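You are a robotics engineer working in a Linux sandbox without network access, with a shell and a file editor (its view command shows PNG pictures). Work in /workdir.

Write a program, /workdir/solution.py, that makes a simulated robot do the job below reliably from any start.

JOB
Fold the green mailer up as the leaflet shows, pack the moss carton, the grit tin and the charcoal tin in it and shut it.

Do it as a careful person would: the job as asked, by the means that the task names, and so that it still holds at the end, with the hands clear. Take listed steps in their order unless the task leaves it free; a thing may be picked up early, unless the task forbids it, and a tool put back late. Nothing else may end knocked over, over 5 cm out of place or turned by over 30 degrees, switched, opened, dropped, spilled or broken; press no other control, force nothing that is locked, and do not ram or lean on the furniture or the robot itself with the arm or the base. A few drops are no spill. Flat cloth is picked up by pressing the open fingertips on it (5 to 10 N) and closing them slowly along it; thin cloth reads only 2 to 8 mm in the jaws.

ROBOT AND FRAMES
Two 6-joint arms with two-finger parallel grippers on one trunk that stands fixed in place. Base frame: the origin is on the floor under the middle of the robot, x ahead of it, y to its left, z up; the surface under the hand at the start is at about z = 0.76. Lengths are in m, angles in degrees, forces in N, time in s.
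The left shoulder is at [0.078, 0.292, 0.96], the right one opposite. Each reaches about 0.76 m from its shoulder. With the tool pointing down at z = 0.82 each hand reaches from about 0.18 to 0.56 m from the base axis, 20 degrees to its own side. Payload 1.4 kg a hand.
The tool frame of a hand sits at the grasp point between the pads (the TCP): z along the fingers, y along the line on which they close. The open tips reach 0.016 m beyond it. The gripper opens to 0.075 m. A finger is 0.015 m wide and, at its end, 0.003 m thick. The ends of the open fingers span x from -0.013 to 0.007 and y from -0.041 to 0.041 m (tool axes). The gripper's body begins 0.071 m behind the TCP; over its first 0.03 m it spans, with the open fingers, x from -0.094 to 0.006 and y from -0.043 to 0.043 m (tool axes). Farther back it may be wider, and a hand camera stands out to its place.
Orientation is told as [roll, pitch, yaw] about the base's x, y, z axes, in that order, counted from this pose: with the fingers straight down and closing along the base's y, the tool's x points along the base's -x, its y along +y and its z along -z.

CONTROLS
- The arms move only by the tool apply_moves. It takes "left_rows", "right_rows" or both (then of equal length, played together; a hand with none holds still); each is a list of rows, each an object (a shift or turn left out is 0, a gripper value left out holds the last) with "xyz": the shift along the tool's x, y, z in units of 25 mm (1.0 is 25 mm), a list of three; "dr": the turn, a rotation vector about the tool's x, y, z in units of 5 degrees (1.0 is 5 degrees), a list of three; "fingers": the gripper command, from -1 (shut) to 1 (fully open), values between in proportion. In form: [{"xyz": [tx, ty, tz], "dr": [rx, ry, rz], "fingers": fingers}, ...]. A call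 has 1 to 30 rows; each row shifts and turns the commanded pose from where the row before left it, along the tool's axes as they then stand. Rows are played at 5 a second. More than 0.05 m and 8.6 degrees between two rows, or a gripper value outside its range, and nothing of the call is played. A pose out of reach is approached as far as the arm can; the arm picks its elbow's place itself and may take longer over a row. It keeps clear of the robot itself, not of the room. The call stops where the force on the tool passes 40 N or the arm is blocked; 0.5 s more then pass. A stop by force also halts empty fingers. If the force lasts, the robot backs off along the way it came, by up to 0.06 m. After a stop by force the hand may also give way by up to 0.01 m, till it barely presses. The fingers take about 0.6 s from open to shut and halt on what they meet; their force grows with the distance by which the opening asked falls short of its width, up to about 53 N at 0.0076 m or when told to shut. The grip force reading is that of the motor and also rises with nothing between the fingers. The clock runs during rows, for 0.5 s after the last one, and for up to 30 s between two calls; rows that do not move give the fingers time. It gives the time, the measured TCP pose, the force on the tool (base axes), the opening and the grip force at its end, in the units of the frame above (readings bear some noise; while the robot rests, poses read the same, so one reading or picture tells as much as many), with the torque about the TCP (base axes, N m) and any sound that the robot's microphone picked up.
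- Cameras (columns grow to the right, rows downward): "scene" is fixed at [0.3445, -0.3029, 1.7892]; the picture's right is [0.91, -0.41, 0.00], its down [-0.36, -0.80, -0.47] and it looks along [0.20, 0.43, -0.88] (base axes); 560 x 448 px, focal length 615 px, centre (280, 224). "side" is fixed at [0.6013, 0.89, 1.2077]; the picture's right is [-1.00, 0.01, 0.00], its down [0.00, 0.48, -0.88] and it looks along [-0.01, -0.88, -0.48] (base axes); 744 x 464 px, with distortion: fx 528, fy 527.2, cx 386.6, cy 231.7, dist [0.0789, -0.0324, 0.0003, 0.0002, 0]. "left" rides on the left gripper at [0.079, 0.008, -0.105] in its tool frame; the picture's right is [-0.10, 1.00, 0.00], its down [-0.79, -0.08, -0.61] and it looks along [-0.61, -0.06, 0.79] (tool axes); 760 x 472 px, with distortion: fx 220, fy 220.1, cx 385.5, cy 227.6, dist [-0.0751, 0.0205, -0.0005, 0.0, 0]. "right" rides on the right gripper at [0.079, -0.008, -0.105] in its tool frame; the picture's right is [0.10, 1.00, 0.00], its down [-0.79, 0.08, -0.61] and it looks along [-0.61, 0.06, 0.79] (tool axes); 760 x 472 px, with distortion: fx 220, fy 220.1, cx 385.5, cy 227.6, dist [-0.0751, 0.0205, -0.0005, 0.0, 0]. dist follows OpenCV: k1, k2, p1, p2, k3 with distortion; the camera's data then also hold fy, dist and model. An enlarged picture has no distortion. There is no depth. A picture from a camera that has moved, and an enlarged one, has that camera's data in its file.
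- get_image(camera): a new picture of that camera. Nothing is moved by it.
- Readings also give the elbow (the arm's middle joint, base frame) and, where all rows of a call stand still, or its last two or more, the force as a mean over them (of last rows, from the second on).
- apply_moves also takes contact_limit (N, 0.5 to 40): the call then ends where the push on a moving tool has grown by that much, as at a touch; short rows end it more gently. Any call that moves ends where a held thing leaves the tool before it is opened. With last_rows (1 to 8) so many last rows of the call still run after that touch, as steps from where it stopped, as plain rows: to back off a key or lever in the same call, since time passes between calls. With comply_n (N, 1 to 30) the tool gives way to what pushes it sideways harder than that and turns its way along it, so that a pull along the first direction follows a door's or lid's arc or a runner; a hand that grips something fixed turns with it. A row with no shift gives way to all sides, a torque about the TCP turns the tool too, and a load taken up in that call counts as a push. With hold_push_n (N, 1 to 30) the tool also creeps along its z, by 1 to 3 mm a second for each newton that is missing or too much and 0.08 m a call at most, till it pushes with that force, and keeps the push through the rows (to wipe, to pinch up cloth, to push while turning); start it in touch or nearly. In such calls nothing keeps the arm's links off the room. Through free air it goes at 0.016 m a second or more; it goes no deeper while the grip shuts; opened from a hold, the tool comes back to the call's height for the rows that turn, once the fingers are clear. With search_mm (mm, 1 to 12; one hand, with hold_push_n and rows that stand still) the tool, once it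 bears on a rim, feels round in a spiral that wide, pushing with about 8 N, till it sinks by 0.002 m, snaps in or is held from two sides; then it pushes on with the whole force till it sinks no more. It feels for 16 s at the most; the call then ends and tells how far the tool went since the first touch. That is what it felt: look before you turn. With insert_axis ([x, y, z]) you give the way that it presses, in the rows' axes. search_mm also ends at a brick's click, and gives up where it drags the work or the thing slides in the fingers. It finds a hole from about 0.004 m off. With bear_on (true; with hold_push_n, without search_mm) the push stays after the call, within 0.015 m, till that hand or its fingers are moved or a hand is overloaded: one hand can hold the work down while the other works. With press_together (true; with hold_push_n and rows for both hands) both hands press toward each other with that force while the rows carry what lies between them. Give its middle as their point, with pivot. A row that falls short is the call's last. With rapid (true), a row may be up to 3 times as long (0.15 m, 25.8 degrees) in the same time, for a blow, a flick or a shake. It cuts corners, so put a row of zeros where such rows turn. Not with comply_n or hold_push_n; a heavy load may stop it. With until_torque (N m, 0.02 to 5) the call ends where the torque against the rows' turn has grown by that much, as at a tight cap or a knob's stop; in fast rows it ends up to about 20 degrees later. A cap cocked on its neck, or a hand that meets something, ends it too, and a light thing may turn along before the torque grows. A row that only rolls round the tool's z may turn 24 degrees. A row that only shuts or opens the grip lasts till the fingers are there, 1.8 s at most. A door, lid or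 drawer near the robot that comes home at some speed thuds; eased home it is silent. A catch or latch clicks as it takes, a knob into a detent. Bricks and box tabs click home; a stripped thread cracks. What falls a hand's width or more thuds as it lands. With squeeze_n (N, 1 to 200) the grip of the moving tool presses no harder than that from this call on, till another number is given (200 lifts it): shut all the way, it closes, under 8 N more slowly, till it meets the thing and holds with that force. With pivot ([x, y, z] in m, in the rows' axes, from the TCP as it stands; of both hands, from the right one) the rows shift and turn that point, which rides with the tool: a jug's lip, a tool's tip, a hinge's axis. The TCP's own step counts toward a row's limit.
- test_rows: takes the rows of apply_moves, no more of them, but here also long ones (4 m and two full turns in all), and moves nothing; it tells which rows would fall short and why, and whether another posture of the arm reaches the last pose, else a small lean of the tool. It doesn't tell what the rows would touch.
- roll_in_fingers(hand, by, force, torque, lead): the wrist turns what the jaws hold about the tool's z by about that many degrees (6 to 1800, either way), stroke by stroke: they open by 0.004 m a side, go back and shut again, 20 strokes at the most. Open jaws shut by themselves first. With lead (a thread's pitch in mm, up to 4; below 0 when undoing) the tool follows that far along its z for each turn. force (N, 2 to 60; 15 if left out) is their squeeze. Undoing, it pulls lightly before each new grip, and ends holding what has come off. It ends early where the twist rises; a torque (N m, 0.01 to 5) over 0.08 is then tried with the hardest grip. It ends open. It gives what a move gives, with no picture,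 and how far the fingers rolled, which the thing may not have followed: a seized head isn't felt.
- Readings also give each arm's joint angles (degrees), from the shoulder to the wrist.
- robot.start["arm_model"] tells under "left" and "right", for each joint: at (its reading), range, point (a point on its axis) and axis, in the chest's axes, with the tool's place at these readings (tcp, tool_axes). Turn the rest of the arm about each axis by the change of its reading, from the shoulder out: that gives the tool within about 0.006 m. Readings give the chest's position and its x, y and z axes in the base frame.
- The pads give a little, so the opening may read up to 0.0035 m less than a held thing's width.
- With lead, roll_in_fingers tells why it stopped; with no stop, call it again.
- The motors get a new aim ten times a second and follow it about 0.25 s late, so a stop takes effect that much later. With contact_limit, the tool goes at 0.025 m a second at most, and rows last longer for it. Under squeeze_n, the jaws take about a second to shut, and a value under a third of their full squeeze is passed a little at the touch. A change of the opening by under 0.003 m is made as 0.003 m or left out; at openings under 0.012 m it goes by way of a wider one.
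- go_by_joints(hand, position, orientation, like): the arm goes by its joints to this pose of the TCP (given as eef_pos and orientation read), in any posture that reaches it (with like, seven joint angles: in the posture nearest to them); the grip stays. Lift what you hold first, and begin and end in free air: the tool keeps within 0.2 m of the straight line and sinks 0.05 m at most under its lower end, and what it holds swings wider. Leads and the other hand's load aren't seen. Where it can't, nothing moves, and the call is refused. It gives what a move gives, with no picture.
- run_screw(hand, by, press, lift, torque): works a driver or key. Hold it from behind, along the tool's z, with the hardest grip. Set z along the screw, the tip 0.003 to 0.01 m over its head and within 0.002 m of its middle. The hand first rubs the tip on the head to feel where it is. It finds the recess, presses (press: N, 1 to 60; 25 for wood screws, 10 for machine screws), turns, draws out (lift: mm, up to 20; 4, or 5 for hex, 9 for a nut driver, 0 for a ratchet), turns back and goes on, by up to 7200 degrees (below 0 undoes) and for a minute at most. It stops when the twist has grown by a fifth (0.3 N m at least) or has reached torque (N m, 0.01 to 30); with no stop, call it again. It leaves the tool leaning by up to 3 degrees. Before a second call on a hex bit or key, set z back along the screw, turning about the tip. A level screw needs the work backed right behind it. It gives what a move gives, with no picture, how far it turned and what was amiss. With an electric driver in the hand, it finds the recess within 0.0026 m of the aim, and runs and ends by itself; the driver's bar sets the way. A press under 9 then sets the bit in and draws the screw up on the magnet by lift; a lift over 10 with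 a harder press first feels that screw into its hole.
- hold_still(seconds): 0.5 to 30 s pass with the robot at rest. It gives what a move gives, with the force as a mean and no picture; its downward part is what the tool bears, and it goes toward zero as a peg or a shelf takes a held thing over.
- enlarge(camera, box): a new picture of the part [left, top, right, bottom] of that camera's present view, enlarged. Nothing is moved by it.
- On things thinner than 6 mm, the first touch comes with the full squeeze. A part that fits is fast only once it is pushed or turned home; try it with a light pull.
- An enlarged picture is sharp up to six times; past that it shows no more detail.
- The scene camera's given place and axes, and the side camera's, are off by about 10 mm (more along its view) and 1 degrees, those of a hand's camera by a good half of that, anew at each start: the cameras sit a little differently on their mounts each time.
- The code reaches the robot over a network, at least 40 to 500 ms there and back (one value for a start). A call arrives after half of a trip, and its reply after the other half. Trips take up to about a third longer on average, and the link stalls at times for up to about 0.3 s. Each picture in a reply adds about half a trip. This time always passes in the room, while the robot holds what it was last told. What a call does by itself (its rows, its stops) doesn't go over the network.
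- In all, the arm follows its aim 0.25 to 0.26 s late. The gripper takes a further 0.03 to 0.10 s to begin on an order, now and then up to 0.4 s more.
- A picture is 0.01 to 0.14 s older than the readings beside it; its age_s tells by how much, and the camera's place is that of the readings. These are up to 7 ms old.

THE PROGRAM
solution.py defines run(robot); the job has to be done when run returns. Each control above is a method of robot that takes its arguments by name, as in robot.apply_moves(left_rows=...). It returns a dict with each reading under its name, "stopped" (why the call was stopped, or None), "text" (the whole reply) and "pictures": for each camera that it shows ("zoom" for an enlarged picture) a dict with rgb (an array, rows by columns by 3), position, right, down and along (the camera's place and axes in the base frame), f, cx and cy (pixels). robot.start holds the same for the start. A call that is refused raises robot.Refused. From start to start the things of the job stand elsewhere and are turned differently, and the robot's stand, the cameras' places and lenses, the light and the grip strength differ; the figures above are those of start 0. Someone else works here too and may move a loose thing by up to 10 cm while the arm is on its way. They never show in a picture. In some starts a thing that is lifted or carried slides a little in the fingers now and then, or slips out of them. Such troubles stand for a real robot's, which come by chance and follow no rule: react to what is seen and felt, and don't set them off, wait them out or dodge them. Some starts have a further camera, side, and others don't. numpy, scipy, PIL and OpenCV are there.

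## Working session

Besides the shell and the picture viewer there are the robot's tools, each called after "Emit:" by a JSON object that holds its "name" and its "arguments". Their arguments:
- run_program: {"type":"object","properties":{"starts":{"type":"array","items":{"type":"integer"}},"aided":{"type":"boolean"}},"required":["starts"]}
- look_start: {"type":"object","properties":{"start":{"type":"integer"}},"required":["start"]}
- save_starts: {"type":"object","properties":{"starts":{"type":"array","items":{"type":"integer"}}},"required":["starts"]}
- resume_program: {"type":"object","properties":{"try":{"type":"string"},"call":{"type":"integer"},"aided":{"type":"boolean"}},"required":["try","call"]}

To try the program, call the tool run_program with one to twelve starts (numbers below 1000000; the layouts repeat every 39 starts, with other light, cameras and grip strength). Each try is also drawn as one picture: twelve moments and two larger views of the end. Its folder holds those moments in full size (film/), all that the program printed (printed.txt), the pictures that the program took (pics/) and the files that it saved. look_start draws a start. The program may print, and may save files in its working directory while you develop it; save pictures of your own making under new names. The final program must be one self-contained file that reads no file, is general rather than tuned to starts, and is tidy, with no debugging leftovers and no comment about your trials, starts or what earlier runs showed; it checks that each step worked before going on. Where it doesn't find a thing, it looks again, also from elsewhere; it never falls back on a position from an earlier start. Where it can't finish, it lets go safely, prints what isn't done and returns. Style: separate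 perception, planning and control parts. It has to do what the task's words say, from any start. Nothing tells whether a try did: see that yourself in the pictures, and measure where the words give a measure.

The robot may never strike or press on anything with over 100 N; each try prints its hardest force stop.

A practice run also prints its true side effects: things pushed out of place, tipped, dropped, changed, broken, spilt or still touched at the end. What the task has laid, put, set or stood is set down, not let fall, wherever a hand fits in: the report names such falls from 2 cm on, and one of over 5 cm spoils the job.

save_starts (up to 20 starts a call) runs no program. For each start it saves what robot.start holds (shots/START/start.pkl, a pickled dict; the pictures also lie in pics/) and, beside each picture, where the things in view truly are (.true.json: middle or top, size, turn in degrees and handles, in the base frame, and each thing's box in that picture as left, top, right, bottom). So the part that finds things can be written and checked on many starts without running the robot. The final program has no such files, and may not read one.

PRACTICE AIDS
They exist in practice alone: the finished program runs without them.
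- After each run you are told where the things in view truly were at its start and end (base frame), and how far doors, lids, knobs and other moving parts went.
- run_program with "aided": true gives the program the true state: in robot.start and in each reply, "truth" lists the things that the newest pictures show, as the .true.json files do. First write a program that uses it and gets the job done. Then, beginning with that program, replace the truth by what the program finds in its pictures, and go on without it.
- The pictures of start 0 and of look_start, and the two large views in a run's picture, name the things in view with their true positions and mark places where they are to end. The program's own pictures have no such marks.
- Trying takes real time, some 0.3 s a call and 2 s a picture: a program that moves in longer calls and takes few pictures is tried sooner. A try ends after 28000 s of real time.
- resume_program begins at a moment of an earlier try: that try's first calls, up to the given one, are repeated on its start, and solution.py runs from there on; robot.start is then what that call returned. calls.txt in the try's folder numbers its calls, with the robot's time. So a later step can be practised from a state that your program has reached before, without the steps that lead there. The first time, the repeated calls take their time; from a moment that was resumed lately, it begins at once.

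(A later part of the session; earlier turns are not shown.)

```bash
cd /workdir; cat src/a_geo.py
```

```text
"""Fold the green mailer, pack the three goods in it and shut it.

Parts: geometry and models, perception, planning, control, and the job itself.
Lengths are in metres and angles in degrees. The mailer's own frame has its origin under the
middle of its floor, with u (x) toward the lid, v (y) to the left and z up.
"""
import functools
import itertools

import cv2
import numpy as np
from scipy.optimize import least_squares
from scipy.sparse.csgraph import dijkstra

# ======================================================================================
# Geometry and models
# ======================================================================================

SIDE = {'left': 1, 'right': -1}
OTHER = {'left': 'right', 'right': 'left'}
X, Y, Z = np.eye(3)
TABLE = 0.72
TABLE_WIDTH = 0.92
TRAY = np.array([0.13, 0.0575])


class Trouble(Exception):
    """A step could not be done."""


def mm(*values):
    return np.array(values, float) / 1000


def norm(v):
    return np.linalg.norm(v, axis=-1)


def unit(v):
    v = np.asarray(v, float)
    return v / np.maximum(norm(v), 1e-12)[..., None]


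def sind(angle):
    return np.sin(np.radians(angle))


def cosd(angle):
    return np.cos(np.radians(angle))


def turn(axis, angle):
    """Rotation matrices about one axis, for an angle or an array of angles."""
    cross = np.cross(np.eye(3), unit(axis))
    angle = np.asarray(angle, float)[..., None, None]
    return np.eye(3) + sind(angle) * cross + (1 - cosd(angle)) * (cross @ cross)


def frame(rotation=np.eye(3), place=np.zeros(3)):
    rotation, place = np.asarray(rotation), np.asarray(place)
    pose = np.zeros(np.broadcast_shapes(rotation.shape[:-2], place.shape[:-1]) + (4, 4))
    pose[..., :3, :3], pose[..., :3, 3], pose[..., 3, 3] = rotation, place, 1
    return pose


def rotate(rotation, vector):
    return (rotation[..., :3, :3] @ np.asarray(vector, float)[..., None])[..., 0]


def carry(pose, point):
    return rotate(pose, point) + pose[..., :3, 3]


def inverse(pose):
    back = np.swapaxes(pose[..., :3, :3], -1, -2)
    return frame(back, -rotate(back, pose[..., :3, 3]))


def hinge(point, axis, angle):
    """The motion that turns about a line."""
    rotation = turn(axis, angle)
    return frame(rotation, point - rotate(rotation, point))


def motion(shift_and_turn):
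    """A pose from a shift and a rotation vector in degrees."""
    spin = np.asarray(shift_and_turn[3:], float)
    return frame(cv2.Rodrigues(np.radians(spin))[0], shift_and_turn[:3])


def difference(start, end):
    """The shift and rotation vector that lead from one pose to another, in the first's axes."""
    step = inverse(start) @ end
    return np.r_[step[:3, 3], np.degrees(cv2.Rodrigues(step[:3, :3].copy())[0].ravel())]


def blend(start, end, share):
    return start @ motion(difference(start, end) * share)


def on_table(x, y, yaw):
    return frame(turn(Z, yaw), [x, y, TABLE])


def yaw_of(pose):
    return np.degrees(np.arctan2(pose[1, 0], pose[0, 0]))


def wrap(angle, period=360):
    return (angle + period / 2) % period - period / 2


def beads(start, end, radius, count):
    """A row of spheres (x, y, z, radius) in metres, from millimetres."""
    return np.c_[np.linspace(start, end, count), np.full(count, radius)] / 1000


TIP = mm(0, 0, 16)
WIDE = 0.075
FINGER_BALLS = np.array([
    (-4, 1.5, 14.5, 1.7), (4, 1.5, 14.5, 1.7), (4, 2, 6, 2.3), (-4, 2, 6, 2.3), (-12, 2, 6, 2.3),
    (3, 3, -4, 3.3), (-8, 3, -4, 3.3), (-19, 3, -4, 3.3), (1, 4, -16, 5), (-13, 4, -16, 5),
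    (-27, 4, -16, 5), (-1, 6, -30, 7.5), (-19, 6, -30, 7.5), (-37, 6, -30, 7.5), (-3, 10, -45, 10),
    (-20, 10, -45, 10), (-37, 10, -45, 10), (-54, 10, -47, 10), (-4, 12, -59, 11),
    (-24, 12, -59, 11), (-44, 12, -59, 11), (-65, 12, -58, 11), (-85, 12, -61, 10)]) / 1000
HAND_BALLS = np.vstack([
    *[beads([-82, y, -74], [-7, y, -74], 16, 4) for y in (-27, 0, 27)],
    beads([-44, 0, -140], [-44, 0, -95], 30, 3), beads([-83, 0, -97], [-83, 0, -97], 17, 1),
    beads([-10, 0, -122], [60, 0, -122], 9, 6), beads([85, 0, -121], [85, 0, -121], 21, 1)])
FINGERS = 2 * len(FINGER_BALLS)
GRIPPER = FINGERS + len(HAND_BALLS)


def gripper_balls(opening):
    """Spheres that fill the gripper, in the tool frame; the fingers come first."""
    finger = FINGER_BALLS + [0, opening / 2, 0, 0]
    return np.vstack([finger, finger * [1, -1, 1, 1], HAND_BALLS])


class Arm:
    """Kinematics of one arm, with the errors of its readings once they are measured."""

    LOW = np.array([-148, -88, 2, -88, 2, -118.])
    HIGH = np.array([173, 118, 175, 88, 178, 118.])
    DRAWN_AT = np.array([0, 0, 90, 90, 90, 0.])
    DOWN = np.diag([-1., 1, -1])
    STIFFNESS = np.radians([80, 80, 80, 10, 10, 10])  # N m per degree, seen by the readings
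    SAG = np.array([0.06, 0.06, 0.08, 0.3, 0.3, 0.3])  # degrees per N m, not seen by them
    FRICTION = np.array([0.1, 0.3, 0.15, 0.15, 0.18, 0.2])  # degrees by which joints stick
    MASSES = ((1, mm(80, 0, 1100), 1.4), (2, mm(200, 0, 1284), 1.0), (3, mm(360, 0, 1250), 0.47),
              (4, mm(325, 0, 1200), 0.4), (5, mm(315, 0, 1120), 0.7))
    LINK_BALLS = (
        (4, beads([325, 0, 1210], [325, 0, 1190], 32, 2)),
        (3, np.r_[beads([360, 0, 1275], [375, 0, 1240], 32, 2),
                  beads([375, 0, 1210], [400, 0, 1210], 38, 2)]),
        (2, np.r_[beads([325, -12, 1284], [325, 12, 1284], 36, 2),
                  beads([290, 0, 1284], [160, 0, 1284], 36, 4),
                  beads([120, 0, 1280], [80, 0, 1224], 45, 2)]),
        (1, beads([80, 0, 1224], [80, 0, 1066], 42, 4)))

    def __init__(self, hand):
        self.side = side = SIDE[hand]
        self.across = mm(0, 300 * side, 0)
        self.pivots = self.across + mm([60, 0, 919], [80, 0, 960], [80, 0, 1224], [325, 0, 1284],
                                       [325, 0, 1210], [325, 0, 1210])
        self.axes = np.array([-side * Z, Y, Y, Y, side * X, side * Z])
        self.flange = frame(self.DOWN, self.across + mm(281, 0, 1043.7))
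        self.offsets = np.zeros(6)
        self.base = np.eye(4)
        self.mount = None

    def links(self, joints):
        poses, pose = [], np.eye(4)
        for i in range(6):
            pose = pose @ hinge(self.pivots[i], self.axes[i], joints[..., i] - self.DRAWN_AT[i])
            poses.append(pose)
        return np.stack(poses, -3)

    def forward(self, joints):
        return self.links(joints)[..., 5, :, :] @ self.flange

    def solve(self, pose):
        """Joint angles of the ideal arm for tool poses; NaN where they are out of reach."""
        wrist = carry(pose, mm(-44, 0, -166.3)) - self.across - mm(60, 0, 960)
        heading = np.degrees(np.arctan2(wrist[..., 1], wrist[..., 0]))
        rotation = turn(Z, -heading) @ pose[..., :3, :3]
        pitch = np.degrees(np.arctan2(-rotation[..., 0, 2], -rotation[..., 2, 2]))
        roll = np.degrees(np.arcsin(np.clip(rotation[..., 1, 2], -1, 1)))
        rest = turn(X, -roll) @ turn(Y, -pitch) @ rotation @ self.DOWN
        spin = np.degrees(np.arctan2(rest[..., 1, 0], rest[..., 0, 0]))
        out = norm(wrist[..., :2]) - 0.02 + 0.074 * sind(pitch)
        up = wrist[..., 2] + 0.074 * cosd(pitch)
        upper, fore = 0.264, np.hypot(0.245, 0.06)
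        cosine = (out ** 2 + up ** 2 - upper ** 2 - fore ** 2) / (2 * upper * fore)
        bend = np.arccos(np.where(abs(cosine) <= 1, cosine, np.nan))
        shoulder = np.degrees(np.arctan2(out, up)
                              - np.arctan2(fore * np.sin(bend), upper + fore * np.cos(bend)))
        elbow = np.degrees(bend + np.arctan2(0.06, 0.245))
        return np.stack([-self.side * heading, shoulder, elbow, 180 + pitch - shoulder - elbow,
                         90 + self.side * roll, self.side * spin], -1)

    def torques(self, joints, force=np.zeros(3), point=TIP):
        """Joint torques of the arm's weight, and of a force on a point of the tool."""
        links = self.links(joints)
        pivots, axes = carry(links, self.pivots), rotate(links, self.axes)

        def moments(place, load):
            return (np.cross(place[..., None, :] - pivots, load[..., None, :]) * axes).sum(-1)

        weight = sum(moments(carry(links[..., i, :, :], centre + self.across), -9.81 * mass * Z)
                     * (np.arange(6) <= i) for i, centre, mass in self.MASSES)
        return weight, moments(carry(links[..., 5, :, :] @ self.flange, point), np.asarray(force))

    def true_joints(self, read_pose, force=np.zeros(3)):
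        joints = self.solve(read_pose)
        return joints + self.offsets + self.SAG * sum(self.torques(joints, force))

    def true_pose(self, read_pose, force=np.zeros(3)):
        return self.base @ self.forward(self.true_joints(read_pose, force))

    def joints_at(self, pose):
        return self.solve(inverse(self.base) @ pose)

    def motor_aim(self, pose, push=np.zeros(3), point=TIP):
        """The motors' aim that rests the tool at a true pose while it pushes with a force."""
        joints = self.joints_at(pose)
        weight, load = self.torques(joints, push, point)
        return joints - self.offsets - self.SAG * (weight - load) + load / self.STIFFNESS

    def exerted(self, aim, joints, point=TIP):
        """The force with which a point of the tool pushes, by how far the joints trail their aim."""
        levers = np.stack([self.torques(joints, axis, point)[1] for axis in np.eye(3)], 1)
        return np.linalg.lstsq(levers / (self.STIFFNESS * self.FRICTION)[:, None],
                               (aim - joints) / self.FRICTION, rcond=None)[0]

    def leeway(self, aim):
        """Degrees left to the nearest joint limit or to the stretched elbow."""
        room = np.minimum(aim - self.LOW, self.HIGH - aim).min(-1)
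        return np.nan_to_num(np.minimum(room, (aim[..., 2] - 20) / 2), nan=-90)

    def balls(self, joints, opening):
        """Centres and radii of the spheres that fill gripper and arm."""
        links = self.base @ self.links(joints)
        parts = [(links[..., 5, :, :] @ self.flange, gripper_balls(opening))]
        parts += [(links[..., i, :, :], balls + [*self.across, 0]) for i, balls in self.LINK_BALLS]
        centres = [balls[:, :3] @ np.swapaxes(pose[..., :3, :3], -1, -2) + pose[..., None, :3, 3]
                   for pose, balls in parts]
        return np.concatenate(centres, -2), np.concatenate([balls[:, 3] for _, balls in parts])


CARD = 0.003


class Panel:
    """A flat piece of the mailer: its parent, hinge and outline as they lie in the blank."""

    def __init__(self, parent, point, axis, outline):
        self.parent = parent
        self.point, self.axis = mm(*point, 0), np.array([*axis, 0.])
        self.outline = np.c_[mm(*outline), np.zeros(len(outline))]
        self.normals = np.cross(unit(np.roll(self.outline, -1, 0) - self.outline), Z)
        self.reach = (self.outline * self.normals).sum(1)

    def outside(self, points):
        """How far points, given in the panel's frame, lie beyond its outline."""
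        return (points @ self.normals.T - self.reach).max(-1)


def mailer_panels():
    def band(u0, u1, v):
        return [(u0, -v), (u1, -v), (u1, v), (u0, v)]

    def strip(v0, v1, u0, u1):
        return [(-u0, v0), (u0, v0), (u1, v1), (-u1, v1)]

    tuck = [(230.5, 77.5), (268, 77.5), (278, 74.5), (285, 67.5), (288, 58)]
    ear = [(60, 90), (118.8, 90), (117.2, 117), (103.6, 142.5), (63.5, 142.5), (60, 139)]
    wing = [(123.5, 83), (223, 83), (203.5, 137.7), (169, 137.7), (152.5, 126.3), (137.5, 113),
            (127.5, 98)]
    panels = {
        'floor': Panel(None, (0, 0), (1, 0), band(-56.5, 56.5, 93.3)),
        'front': Panel('floor', (-56.5, 0), (0, 1), band(-120.7, -56.5, 90)),
        'back': Panel('floor', (56.5, 0), (0, -1), band(56.5, 121.5, 90)),
        'lid': Panel('back', (121.5, 0), (0, -1), band(121.5, 230.5, 83)),
        'tuck': Panel('lid', (230.5, 0), (0, -1), [(u, -v) for u, v in tuck] + tuck[::-1])}
    paired = {
        'front ear': ('front', 90, [(-u, v) for u, v in ear[::-1]]),
        'back ear': ('back', 90, ear),
        'outer': ('floor', 93.3, strip(93.3, 158.3, 57.5, 57.5)),
        'top': ('outer', 158.3, strip(158.3, 165.2, 54, 54)),
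        'inner': ('top', 165.2, strip(165.2, 227.6, 54, 50.6)),
        'wing': ('lid', 83, wing)}
    for hand, side in SIDE.items():
        for name, (parent, v, outline) in paired.items():
            panels[f'{hand} {name}'] = Panel(
                f'{hand} {parent}' if parent in paired else parent, (0, side * v), (side, 0),
                [(u, side * w) for u, w in outline[::side]])
    return panels


PANELS = mailer_panels()


class Mailer:
    """The mailer's pose and the angles of its creases (0 is flat)."""

    def __init__(self, pose, angles=None):
        self.pose = pose
        self.angles = dict.fromkeys(list(PANELS)[1:], 0.) | (angles or {})
        self.frames = {'floor': pose @ frame(place=CARD / 2 * Z)}
        for name, angle in self.angles.items():
            panel = PANELS[name]
            self.frames[name] = self.frames[panel.parent] @ hinge(panel.point, panel.axis, angle)

    def folded(self, angles):
        return Mailer(self.pose, self.angles | angles)

    def moved(self, pose):
        return Mailer(pose, self.angles)

    def at(self, u, v, z=0, panel=None):
        """A place in millimetres of the mailer's frame, or of a panel as it lay in the blank."""
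        return carry(self.frames[panel] if panel else self.pose, mm(u, v, z))

    def along(self, direction):
        return rotate(self.pose, direction)
```

```bash
cd /workdir; cat src/c_plan.py
```

```text
# ======================================================================================
# Planning
# ======================================================================================

class Block:
    """A box that the arms keep a distance from."""

    def __init__(self, low, high, distance, pose=np.eye(4)):
        self.low, self.high, self.distance, self.pose = np.array(low), np.array(high), distance, pose

    def gaps(self, points):
        local = (points - self.pose[:3, 3]) @ self.pose[:3, :3]
        beyond = np.maximum(self.low - local, local - self.high)
        return norm(np.maximum(beyond, 0)) + np.minimum(beyond.max(-1), 0) - self.distance


BEAM = Block([-0.2, -0.43, 0.83], [0.185, 0.43, 0.893], 0.008)


class Room:
    """The table's edges, the tray, and the blocks that stand for what is around them."""

    def __init__(self, front, left, tray=None):
        self.front, self.left, self.tray = front, left, tray
        self.table = Block([front - 0.02, -2, 0], [2, 2, TABLE], 0)
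        self.around = [BEAM, Block([-1, left + 0.01, 0], [2, 2, 0.93], 0.008),
                       Block([-1, -2, 0], [2, left - TABLE_WIDTH - 0.02, 0.9], 0.008),
                       Block([front + 0.5, -2, 0], [2, 2, 1.05], 0)]
        self.on_tray = [] if tray is None else [Block([*-TRAY, 0], [*TRAY, 0.028], 0.003, tray)]

    def spare(self, mailer):
        """The least room between the mailer and the tray, the leaflet or the table's left end."""
        outline = EDGES.placed(mailer, Z)[0]
        return min(self.on_tray[0].gaps(outline).min(), self.front + 0.525 - outline[:, 0].max(),
                   self.left + 0.01 - outline[:, 1].max())

    def prying_place(self, blank):
        """The nearest place for the blank at which the fingers get at its front edge."""
        def flaw(shift):
            moved = blank.moved(frame(place=shift) @ blank.pose)
            edge = min(moved.at(-120.7, v)[0] for v in (-40, 40))
            return (norm(shift) + 20 * (max(0.29 - edge, 0) + max(0.004 - self.spare(moved), 0)
                                        + max(self.front + 0.07 - moved.pose[0, 3], 0))
                    + 4 * max(moved.pose[0, 3] - 0.42, 0))

        return min((mm(x, y, 0) for x in range(-100, 170, 10) for y in (0, -30, 30, 60)), key=flaw)

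    def work_place(self, mailer, yaw):
        """The pose that is best for both hands: close to the tray, and well on the table."""
        x = np.clip(0.41, self.front + 0.075, self.front + 0.22)
        poses = [on_table(x, y, yaw) for y in np.arange(0.4, -0.06, -0.005)]
        clear = [self.on_tray[0].gaps(EDGES.placed(mailer.moved(pose), Z)[0]).min() > 0.022 for pose in poses]
        return poses[max(np.argmin(clear + [False]) - 1, 0)]


def lean(pitch, roll, spin):
    """A tool orientation that points forward by pitch and to the left by roll."""
    return turn(Y, -np.asarray(pitch)) @ turn(X, roll) @ turn(Z, spin) @ Arm.DOWN


def around(best, reach, step=10):
    """Values near a preferred one, each with its cost."""
    return [(best + k * step, (k * step / 30) ** 2) for k in range(-(reach // step), reach // step + 1)]


def either(*values):
    return [(value, 0) for value in values]


def postures(pose, pitches, rolls, spins):
    """Tool orientations in a frame and their costs, from choices of pitch, roll and spin."""
    choices = np.array(list(itertools.product(pitches, rolls, spins)))
    return pose[:3, :3] @ lean(*choices[..., 0].T), choices[..., 1].sum(1)


def any_posture():
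    """Tool orientations that lean any way, and their costs."""
    choices = [(tilt, heading, spin) for tilt in (0, 15, 30, 40, 50, 60)
               for heading in range(0, 360, {0: 360, 15: 45}.get(tilt, 20)) for spin in range(-150, 151, 30)]
    tilt, heading, spin = np.array(choices, float).T
    return turn(Z, heading) @ lean(tilt, 0, spin - heading), (tilt / 45) ** 2 + (spin / 150) ** 2


ANY_POSTURE = any_posture()


class Way:
    """A waypoint of the fingers, and the mailer as it stands when they are there.

    push is the force to exert; touch names the panels that the fingers may meet; facing is the
    direction in which the place lies from the shut tips; swing turns the tool with its work;
    point is the part of the tool that is meant.
    """

    def __init__(self, place, mailer, opening=0., push=np.zeros(3), touch=(), facing=np.zeros(3),
                 swing=np.eye(3), spin=0., point=TIP, speed=0.08, dwell=0.):
        self.place, self.mailer, self.opening, self.push = place, mailer, opening, push
        self.touch, self.facing, self.swing, self.point = touch, facing, swing, point
        self.spin, self.speed, self.dwell = spin, speed, dwell

    def but(self, **changes):
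        return Way(**vars(self) | changes)

    def poses(self, rotations):
        rotations = self.swing @ rotations @ turn(Z, -self.spin)
        bulk = abs(self.facing @ rotations) @ mm(6, 2.5, 0)
        return frame(rotations, self.place - bulk[..., None] * self.facing - rotations @ self.point)


class Stroke:
    """Waypoints of one hand with the tool orientation that was chosen for them."""

    def __init__(self, hand, ways, rotation, margin=0., cost=0.):
        self.hand, self.ways, self.rotation, self.margin, self.cost = hand, ways, rotation, margin, cost
        self.score = min(margin, 0.008) - 0.002 * cost
        self.poses = np.array([way.poses(rotation) for way in ways])

    def part(self, start, end=None):
        return Stroke(self.hand, self.ways[start:end], self.rotation, self.margin, self.cost)

    def shifted(self, shift):
        stroke = self.part(0)
        stroke.poses = frame(place=shift) @ self.poses
        return stroke


def sphere_gaps(centres, radii, others, other_radii):
    """The least gap from each of several sets of spheres to another set."""
    squares = (centres ** 2).sum(-1)[..., None] + (others ** 2).sum(-1) - 2 * centres @ others.T
    return (np.sqrt(np.maximum(squares, 0)) - radii[:, None] - other_radii).min((-1, -2))


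class Planner:
    """Chooses orientations and paths that are within reach and clear of everything."""

    APART = 0.028
    LAG = 0.128  # how far the motors' aim may lie from the tool before the arm counts as blocked
    TOLERANCE = np.array([[0.003], [0.009]])

    def __init__(self, arms, room):
        self.arms, self.room = arms, room
        self.random = np.random.default_rng(0)
        depth = TIP[2] - gripper_balls(0)[:, 2]
        self.keep = np.full(len(arms['left'].balls(Arm.DRAWN_AT, 0)[1]), 0.015)
        self.keep[:GRIPPER] = np.minimum(0.08 * depth - 0.001, 0.008)

    def margins(self, hand, joints, opening, mailer, other, touch=(), keep=None):
        """How much more room than needed the arm has at several postures: from the rest, from the card."""
        centres, radii = self.arms[hand].balls(joints, opening)
        needed = radii + (self.keep if keep is None else keep)
        gaps = np.min([block.gaps(centres) for block in self.room.around], 0)
        near = np.min([block.gaps(centres) for block in [self.room.table] + self.room.on_tray], 0)
        first = FINGERS if 'table' in touch else 0
        gaps[:, first:] = np.minimum(gaps, near)[:, first:]
        card = np.full(len(joints), np.inf)
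        for name, pose in mailer.frames.items():
            part = slice(FINGERS if name in touch else 0, -8)
            local = (centres[:, part] - pose[:3, 3]) @ pose[:3, :3]
            gap = np.hypot(np.maximum(PANELS[name].outside(local), 0), local[..., 2]) - CARD / 2
            card = np.minimum(card, (gap - needed[part]).min(1))
        itself = (norm(centres[:, -12:] - centres[:, GRIPPER - 1, None]) - radii[-12:]).min(1) - 0.04
        least = np.minimum((gaps - needed).min(1), itself)
        if other is not None:
            least = np.minimum(least, sphere_gaps(centres, radii, *other) - self.APART)
        return np.array([least, card])

    def swept(self, stroke):
        """The spheres that an arm fills in the course of a stroke."""
        arm = self.arms[stroke.hand]
        parts = [arm.balls(arm.joints_at(pose), way.opening) for pose, way in zip(stroke.poses, stroke.ways)]
        return tuple(np.concatenate(part) for part in zip(*parts))

    def strokes(self, hand, ways, choices, other=None):
        """All orientations in which a hand can follow waypoints, the best one first."""
        arm, (rotations, costs) = self.arms[hand], choices
        margins = np.full((2, len(costs)), np.inf)
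        for way in ways:
            poses = way.poses(rotations)
            aims = arm.motor_aim(poses, way.push, way.point)
            leeway = np.minimum(arm.leeway(aims), arm.leeway(arm.joints_at(poses)))
            lag = np.nan_to_num(norm((arm.forward(aims) - poses)[..., :3, 3]))
            margins[0] = np.min([margins[0], leeway / 1000 - 0.005, (self.LAG - lag) / 3], 0)
        for way in [ways[-1], *ways[:-1]]:
            alive = (margins > -self.TOLERANCE).all(0)
            if alive.any():
                joints = arm.joints_at(way.poses(rotations[alive]))
                margins[:, alive] = np.minimum(margins[:, alive], self.margins(
                    hand, joints, way.opening, way.mailer, other, way.touch))
        alive, margins = (margins > -self.TOLERANCE).all(0), margins.min(0)
        best = np.argsort(0.002 * costs - np.minimum(margins, 0.008))
        best = best[alive[best]][:60]
        return [Stroke(hand, ways, rotations[i], margins[i], costs[i]) for i in best]

    def team(self, holds, *tasks):
        """The best stroke to hold with, and for each task the best stroke that is clear of it."""
        def thinned(strokes, count):
            return [(s, self.swept(Stroke(s.hand, s.ways[::-2], s.rotation) if len(s.ways) > 5 else s))
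                    for s in strokes[:count // 2] + strokes[count // 2::max(1, 2 * len(strokes) // count)]]

        tasks = [thinned(strokes, 24) for strokes in tasks]
        best, best_score = None, -np.inf
        for hold, held in thinned(holds, 60):
            if hold.score + sum(task[0][0].score for task in tasks) <= best_score:
                break
            team, score = [hold], hold.score
            for task in tasks:
                pick, pick_score = None, -np.inf
                for work, balls in task:
                    if work.score > pick_score:
                        spare = sphere_gaps(*balls, *held) - self.APART
                        if spare > 0 and work.score + min(spare - 0.015, 0) / 2 > pick_score:
                            pick, pick_score = work, work.score + min(spare - 0.015, 0) / 2
                team, score = team + [pick], score + pick_score
            if score > best_score:
                best, best_score = team, score
        if best is None:
            raise Trouble('the hands would be in the way of each other')
        return best

    def path(self, hand, start, goal, opening, mailer, other):
        """Closely spaced joint angles that lead from one posture to another, or None."""
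        arm = self.arms[hand]
        ends = np.array([start, goal])
        poses = arm.base @ arm.forward(ends)
        keep = np.maximum(self.keep + 0.008, 0.014)
        allowed = np.minimum(self.margins(hand, ends, opening, mailer, other, keep=keep), 0)[:, None] - 0.002

        def clear(joints):
            tips = carry(arm.base @ arm.forward(joints), TIP)
            bound = (allowed + 0.15 * norm(tips[:, None] - carry(poses, TIP))).min(2)
            return (self.margins(hand, joints, opening, mailer, other, keep=keep) >= np.minimum(bound, 0)).all(0)

        def travel(joints, others):
            return norm(arm.balls(joints, 0)[0][..., ::9, :] - arm.balls(others, 0)[0][..., ::9, :]).max(-1)

        def leg(a, b, spacing):
            return np.linspace(a, b, int(travel(a, b) / spacing) + 2)

        if clear(leg(start, goal, 0.008)).all():
            return leg(start, goal, 0.02)
        for count, scatter in ((40, 1), (120, 1.5), (240, 2.5)):
            nodes = self.stopovers(arm, ends, poses, count, scatter)
            nodes = np.vstack([ends, nodes[clear(nodes)]])
            marks = arm.balls(nodes, 0)[0][:, ::9]
            lengths = norm(marks[:, None] - marks).max(-1) + 0.03
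            checked = set()
            for _ in range(6 * count):
                before = dijkstra(lengths, indices=1, return_predecessors=True)[1]
                if before[0] < 0:
                    break
                route = [0]
                while route[-1] != 1:
                    route.append(before[route[-1]])
                for i, j in zip(route, route[1:]):
                    if (i, j) not in checked and not clear(leg(nodes[i], nodes[j], 0.008)).all():
                        lengths[i, j] = lengths[j, i] = np.inf
                        break
                    checked.add((i, j))
                else:
                    return np.vstack([leg(nodes[i], nodes[j], 0.02) for i, j in zip(route, route[1:])])
        return None

    def survey_poses(self, hand, blank, seat, other, count=6):
        """Poses like those of the work, as unlike as can be, from which a hand sees the blank."""
        arm, draw = self.arms[hand], lambda low, high: self.random.uniform(low, high, 600)
        rotations = lean(draw(-15, 40), -arm.side * draw(-10, 55), draw(-100, 100))
        tips = np.c_[draw(0.32, 0.55), blank.pose[1, 3] + draw(-0.14, 0.14), TABLE + draw(0.07, 0.15)]
        poses = frame(rotations, tips - rotations @ TIP)
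        poses = poses[arm.leeway(arm.solve(poses)) > 10]
        poses = poses[self.margins(hand, arm.solve(poses), WIDE, blank, other).min(0) > 0.03]
        rays = unit(carry(inverse(poses @ seat)[:, None], carry(blank.pose, EDGES.points[EDGES.cut][::6])))
        seen = ((abs(rays[..., 0]) < 1.5 * rays[..., 2]) & (abs(rays[..., 1]) < 0.95 * rays[..., 2])).mean(1)
        poses = poses[np.argsort(-seen)[:max(count, len(poses) // 2)]]
        joints = arm.solve(poses) * [1.5, 1, 1, 1, 1, 0.5]
        chosen = [0]
        while len(chosen) < count:
            chosen.append(norm(joints[:, None] - joints[chosen]).min(1).argmax())
        return poses[sorted(chosen, key=lambda i: joints[i, 5])]

    def stopovers(self, arm, ends, poses, count, scatter):
        """Postures to pass through: drawn back from either end, or raised between them."""
        drawn = [frame(place=distance * way) @ pose for pose in poses
                 for way in (Z, -pose[:3, 2], unit(Z - pose[:3, 2]), unit(Z - X), unit(Z + arm.side * Y))
                 for distance in (0.03, 0.06, 0.1, 0.16, 0.22)]
        shares = np.clip(self.random.uniform(-0.3, 1.3, (count, 1)), 0, 1)
        joints = ends[0] + shares * (ends[1] - ends[0])
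        joints[:, 3:] += self.random.normal(0, 10 * scatter, (count, 3))
        shifts = self.random.normal([-0.02, 0.03 * arm.side, 0.08], 0.04 * scatter, (count, 3))
        nodes = arm.joints_at(np.vstack([drawn, frame(place=shifts) @ arm.base @ arm.forward(joints)]))
        return nodes[arm.leeway(nodes) > 3]


CREASE = 0.9  # N m that one metre of fresh crease takes before it gives
HOLD = 0.032
GENTLE = 0.022  # m/s at which a tip may meet the table


def springs_to(peak):
    """The angle at which a crease comes to rest after it was bent to another."""
    return 0.62 * peak - 9


def resistance(name, radius, start, angle):
    """The force, at a distance from a crease that rests at one angle, that holds it at another."""
    share = np.clip((angle - start) / max(20, 1.5 * start), 0, 1 - max(angle, 0) / 400)
    return share * CREASE * np.ptp(PANELS[name].outline @ PANELS[name].axis) / radius


def press_ways(mailer, spot, force, later=(), opening=0.):
    """Come down on a flat panel and press on it, clear of the mailer's later states too."""
    place, down, touch = mailer.at(*spot, 3), -Z * (opening == 0), ['floor', 'left outer', 'right outer', 'table']
    landed = Way(place, mailer, opening, -2 * Z, touch, down, speed=GENTLE)
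    return [Way(place + 0.025 * Z, mailer, opening), landed.but(place=place + 0.005 * Z, push=0 * Z, speed=0.06), landed,
            *(landed.but(mailer=state, push=-force * Z, speed=0.06) for state in (mailer, *later))]


def drag_ways(mailer, shift):
    """Press on the flat blank and slide it along, against its friction on the table."""
    ways = press_ways(mailer, (0, 0), 10)
    start, moved = ways[-1], mailer.moved(frame(place=shift) @ mailer.pose)
    pulls = [(0, mailer, 5), (1, moved, 5), (1, moved, 0)]
    return [*ways, *(Way(start.place + share * shift, state, 0, start.push + pull * unit(shift), start.touch, -Z)
                     for share, state, pull in pulls), Way(start.place + shift + 0.02 * Z, moved)]


def front_grip_ways(mailer, v, angles=()):
    """Come down over the front wall, grip it and turn it to the given angles."""
    def way(angle, slant=0., height=36, opening=0.):
        turned = mailer.folded({'front': angle})
        return Way(turned.at(-56.5 - height, v, 0, 'front'), turned, opening, touch=['front'],
                   swing=turn(mailer.along(Y), angle + slant - 90))

    start = mailer.angles['front']
    slant = np.clip(80 - start, 0, 8)
    over = way(start, slant, 64, HOLD)
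    return [over.but(place=over.place + 0.022 * Z, touch=()), way(start, slant, 36, HOLD), way(start + slant),
            *map(way, angles)]


def side_grip_ways(mailer, hand, u):
    """Come down over a finished side wall and grip it."""
    touch = [f'{hand} {part}' for part in ('outer', 'top', 'inner', 'front ear', 'back ear')]
    return [Way(mailer.at(u, SIDE[hand] * 89.9, z), mailer, opening, touch=touch * (z < 70))
            for z, opening in ((82, 0.04), (32, 0.04), (32, 0))]


def ear_grip_ways(mailer, hand):
    """Come down over a back ear, grip it, and stand the back wall upright by it."""
    ear = f'{hand} back ear'
    upright = mailer.folded({'back': 93, ear: 88})

    def way(share, height=35, opening=0.):
        state = mailer.folded({name: mailer.angles[name] + share * (upright.angles[name] - mailer.angles[name])
                               for name in ('back', ear)})
        return Way(state.at(56.5 + height, SIDE[hand] * 124, 0, ear), state, opening, touch=[ear] * (height < 70),
                   swing=state.frames[ear][:3, :3] @ upright.frames[ear][:3, :3].T, speed=0.06)

    return [way(0, 84, HOLD), way(0, 35, HOLD), way(0), way(0.5), way(1)]


def carried(way, move):
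    """The waypoint of a gripping hand after it has moved the mailer."""
    return Way(carry(move, way.place), way.mailer.moved(move @ way.mailer.pose), touch=way.touch,
               swing=move[:3, :3] @ way.swing)


def fold_ways(mailer, name, spot, goal, touch=(), sag=0., dwell=0.5):
    """Push a panel round its crease with the shut tips, hold it there, and let it spring back.

    Where the fingers' flanks may touch the panels, the tips pass lower by up to sag.
    """
    panel, start = PANELS[name], mailer.angles[name]
    radius = norm(np.cross(mm(*spot, 0) - panel.point, panel.axis))
    rest = max(start, springs_to(min(goal, 150)))

    def way(angle, standoff=0., loaded_from=start):
        state = mailer.folded({name: angle})
        facing = state.frames[name][:3, 2]
        place = state.at(*spot, panel=name) - facing * (CARD / 2 + standoff) - sag * cosd(min(angle, 90)) * Z
        flank = [name] if standoff == 0 and goal - angle > 45 else []
        return Way(place, state, push=resistance(name, radius, loaded_from, angle) * facing,
                   touch=[*touch, *flank], facing=facing)

    angles = np.linspace(start, goal, int((goal - start) / 20) + 2)
    return [way(start, 0.02 + sag), *map(way, angles[:-1]), way(goal).but(dwell=dwell),
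            way((goal + rest) / 2, 0, rest), way(rest, 0, rest), way(rest, 0.014 + sag, rest)]


def lever_ways(mailer, v, finger):
    """Stand one finger on the floor, pinch the front wall's edge with the other, and tip the hand."""
    far = TIP - finger * 0.035 * Y

    def way(angle, height=0, force=0, reach=0, opening=WIDE, speed=0.05):
        swing = turn(mailer.along(Y), angle)
        return Way(mailer.at(-51.5, v, 3 + height) - swing @ mailer.along(mm(reach, 0, 0)),
                   mailer.folded({'front': angle}), opening, -force * Z, ['floor', 'front', 'table'],
                   swing=swing, point=far + finger * mm(0, reach, 0), speed=speed)

    return [way(0, 25), way(0, 5), way(0, 0, 2, 36, speed=GENTLE), way(0, 0, 26, 14),
            *(way(a, 0, 24, -min(a, 14), 0, 0.03) for a in (4, 10, 16, 22, 27)),
            way(27, 0, 20), way(27), way(27, 30).but(mailer=mailer.folded({'front': 8}))]


def wedge_ways(mailer, v, finger, goal, dwell):
    """Raise the front wall from under its edge on the slanted inner face of an open finger."""
    opening, start = 0.055, max(mailer.angles['front'], 0)
    depth = 9 if start < 3 else np.clip(64 * sind(start) - 2, 5, 12)

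    def way(angle, force=0., back=0., lower=depth, speed=0.05):
        out, up = mailer.along([-cosd(angle), 0, sind(angle)]), mailer.along([sind(angle), 0, cosd(angle)])
        on_edge = 0.0642 * out + mailer.along(mm(0.3 * lower, 0, -lower))
        on_face = 0.053 * out - CARD / 2 * up + mailer.along(mm(0, 0, 1.5))
        place = mailer.at(-56.5, v, 0) + on_edge + np.clip((angle - 50) / 30, 0, 1) * (on_face - on_edge)
        grip = 2.8 / np.tan(np.radians(min(22 + angle, 90))) * (back == 0)
        return Way(place - mailer.along(mm(back, 0, 0)), mailer.folded({'front': angle}), opening,
                   force * up - grip * out, ['front', 'left front ear', 'right front ear', 'table'],
                   point=TIP + finger * opening / 2 * Y, speed=speed)

    rest = springs_to(goal)
    angles = [start, start + 4, *np.linspace(start + 12, goal, 8)]
    ways = [way(a, resistance('front', 0.055, start, a)) for a in angles]
    return [way(start, 0, 12, depth - 22), way(start, 0, 12, speed=GENTLE), *ways[:-1],
            ways[-1].but(dwell=dwell), way((goal + rest) / 2, 0.7), way(rest, 0, 16)]


def heave_ways(mailer, lifted, hand, u):
    """Slip the shut tips under the lifted side of the mailer, and swing its outer wall up on them."""
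    side = SIDE[hand]
    touch = [f'{hand} {part}' for part in ('outer', 'top', 'inner', 'front ear', 'back ear')]

    def way(v, z, angle, force):
        state = mailer.folded({touch[0]: angle})
        return Way(mailer.at(u, side * v, z), state, push=force * state.frames[touch[0]][:3, 2], touch=touch)

    return [way(245, 15, 0, 0).but(mailer=lifted), way(200, 9, 0, 0).but(mailer=lifted),
            way(186, 18, 30, 1), way(168, 34, 40, 1.3), way(146, 50, 50, 1.6), way(122, 56, 66, 2),
            way(106, 56, 82, 2), way(95, 56, 92, 2).but(dwell=2), way(115, 56, 72, 0.7), way(145, 52, 50, 0),
            way(175, 55, 48, 0)]


def lid_way(mailer, angle, start=0., out=0):
    """The open left hand astride the lid's far corner, its lower finger bearing the back wall."""
    opening, force = 0.05, resistance('back', 0.184, start, angle)
    state = mailer.folded({'back': angle, 'lid': 12 * force})
    place = state.at(240, 50 + out, -1.5 - 20 * max(cosd(angle), 0), 'tuck')
    place[2] = max(place[2], TABLE + 0.009)
    return Way(place, state, opening, force * state.frames['lid'][:3, 2], ['lid', 'tuck'],
               spin=-min(angle, 95) * 0.9, point=TIP + opening / 2 * Y)


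def roll_over_ways(mailer, hand, u):
    """Turn an inner wall over with one finger while the other keeps the outer wall up, then pinch."""
    side = SIDE[hand]
    outer, top, inner = touch = [f'{hand} {part}' for part in ('outer', 'top', 'inner')]
    radius = 44

    def way(upright, turned, standoff=0.):
        state = mailer.folded({outer: upright, top: turned / 2, inner: turned / 2})
        facing = state.frames[inner][:3, 2]
        place = state.at(u, side * (165.2 + radius), -1.5 - standoff, inner)
        if upright + turned < 90:
            place = state.at(u, side * 227.6, 0, inner) + mailer.along(mm(0, side * (3 + standoff), -18))
        across = side * carry(inverse(mailer.pose), place)[1]
        opening = np.clip(0.0975 - across, 0.008, WIDE) if turned > 80 else 0.056
        return Way(place, state, opening, resistance(inner, radius / 1000, 0, turned / 2) * facing * (standoff == 0),
                   touch, point=TIP - side * opening / 2 * Y, speed=0.06)

    start, bent = mailer.angles[outer], mailer.angles[top] + mailer.angles[inner]
    return [way(start, bent, 16), *(way(a, bent) for a in np.linspace(start, 90, 4)),
            *(way(90, a) for a in (25, 50, 75, 100, 120, 140, 160))]
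```

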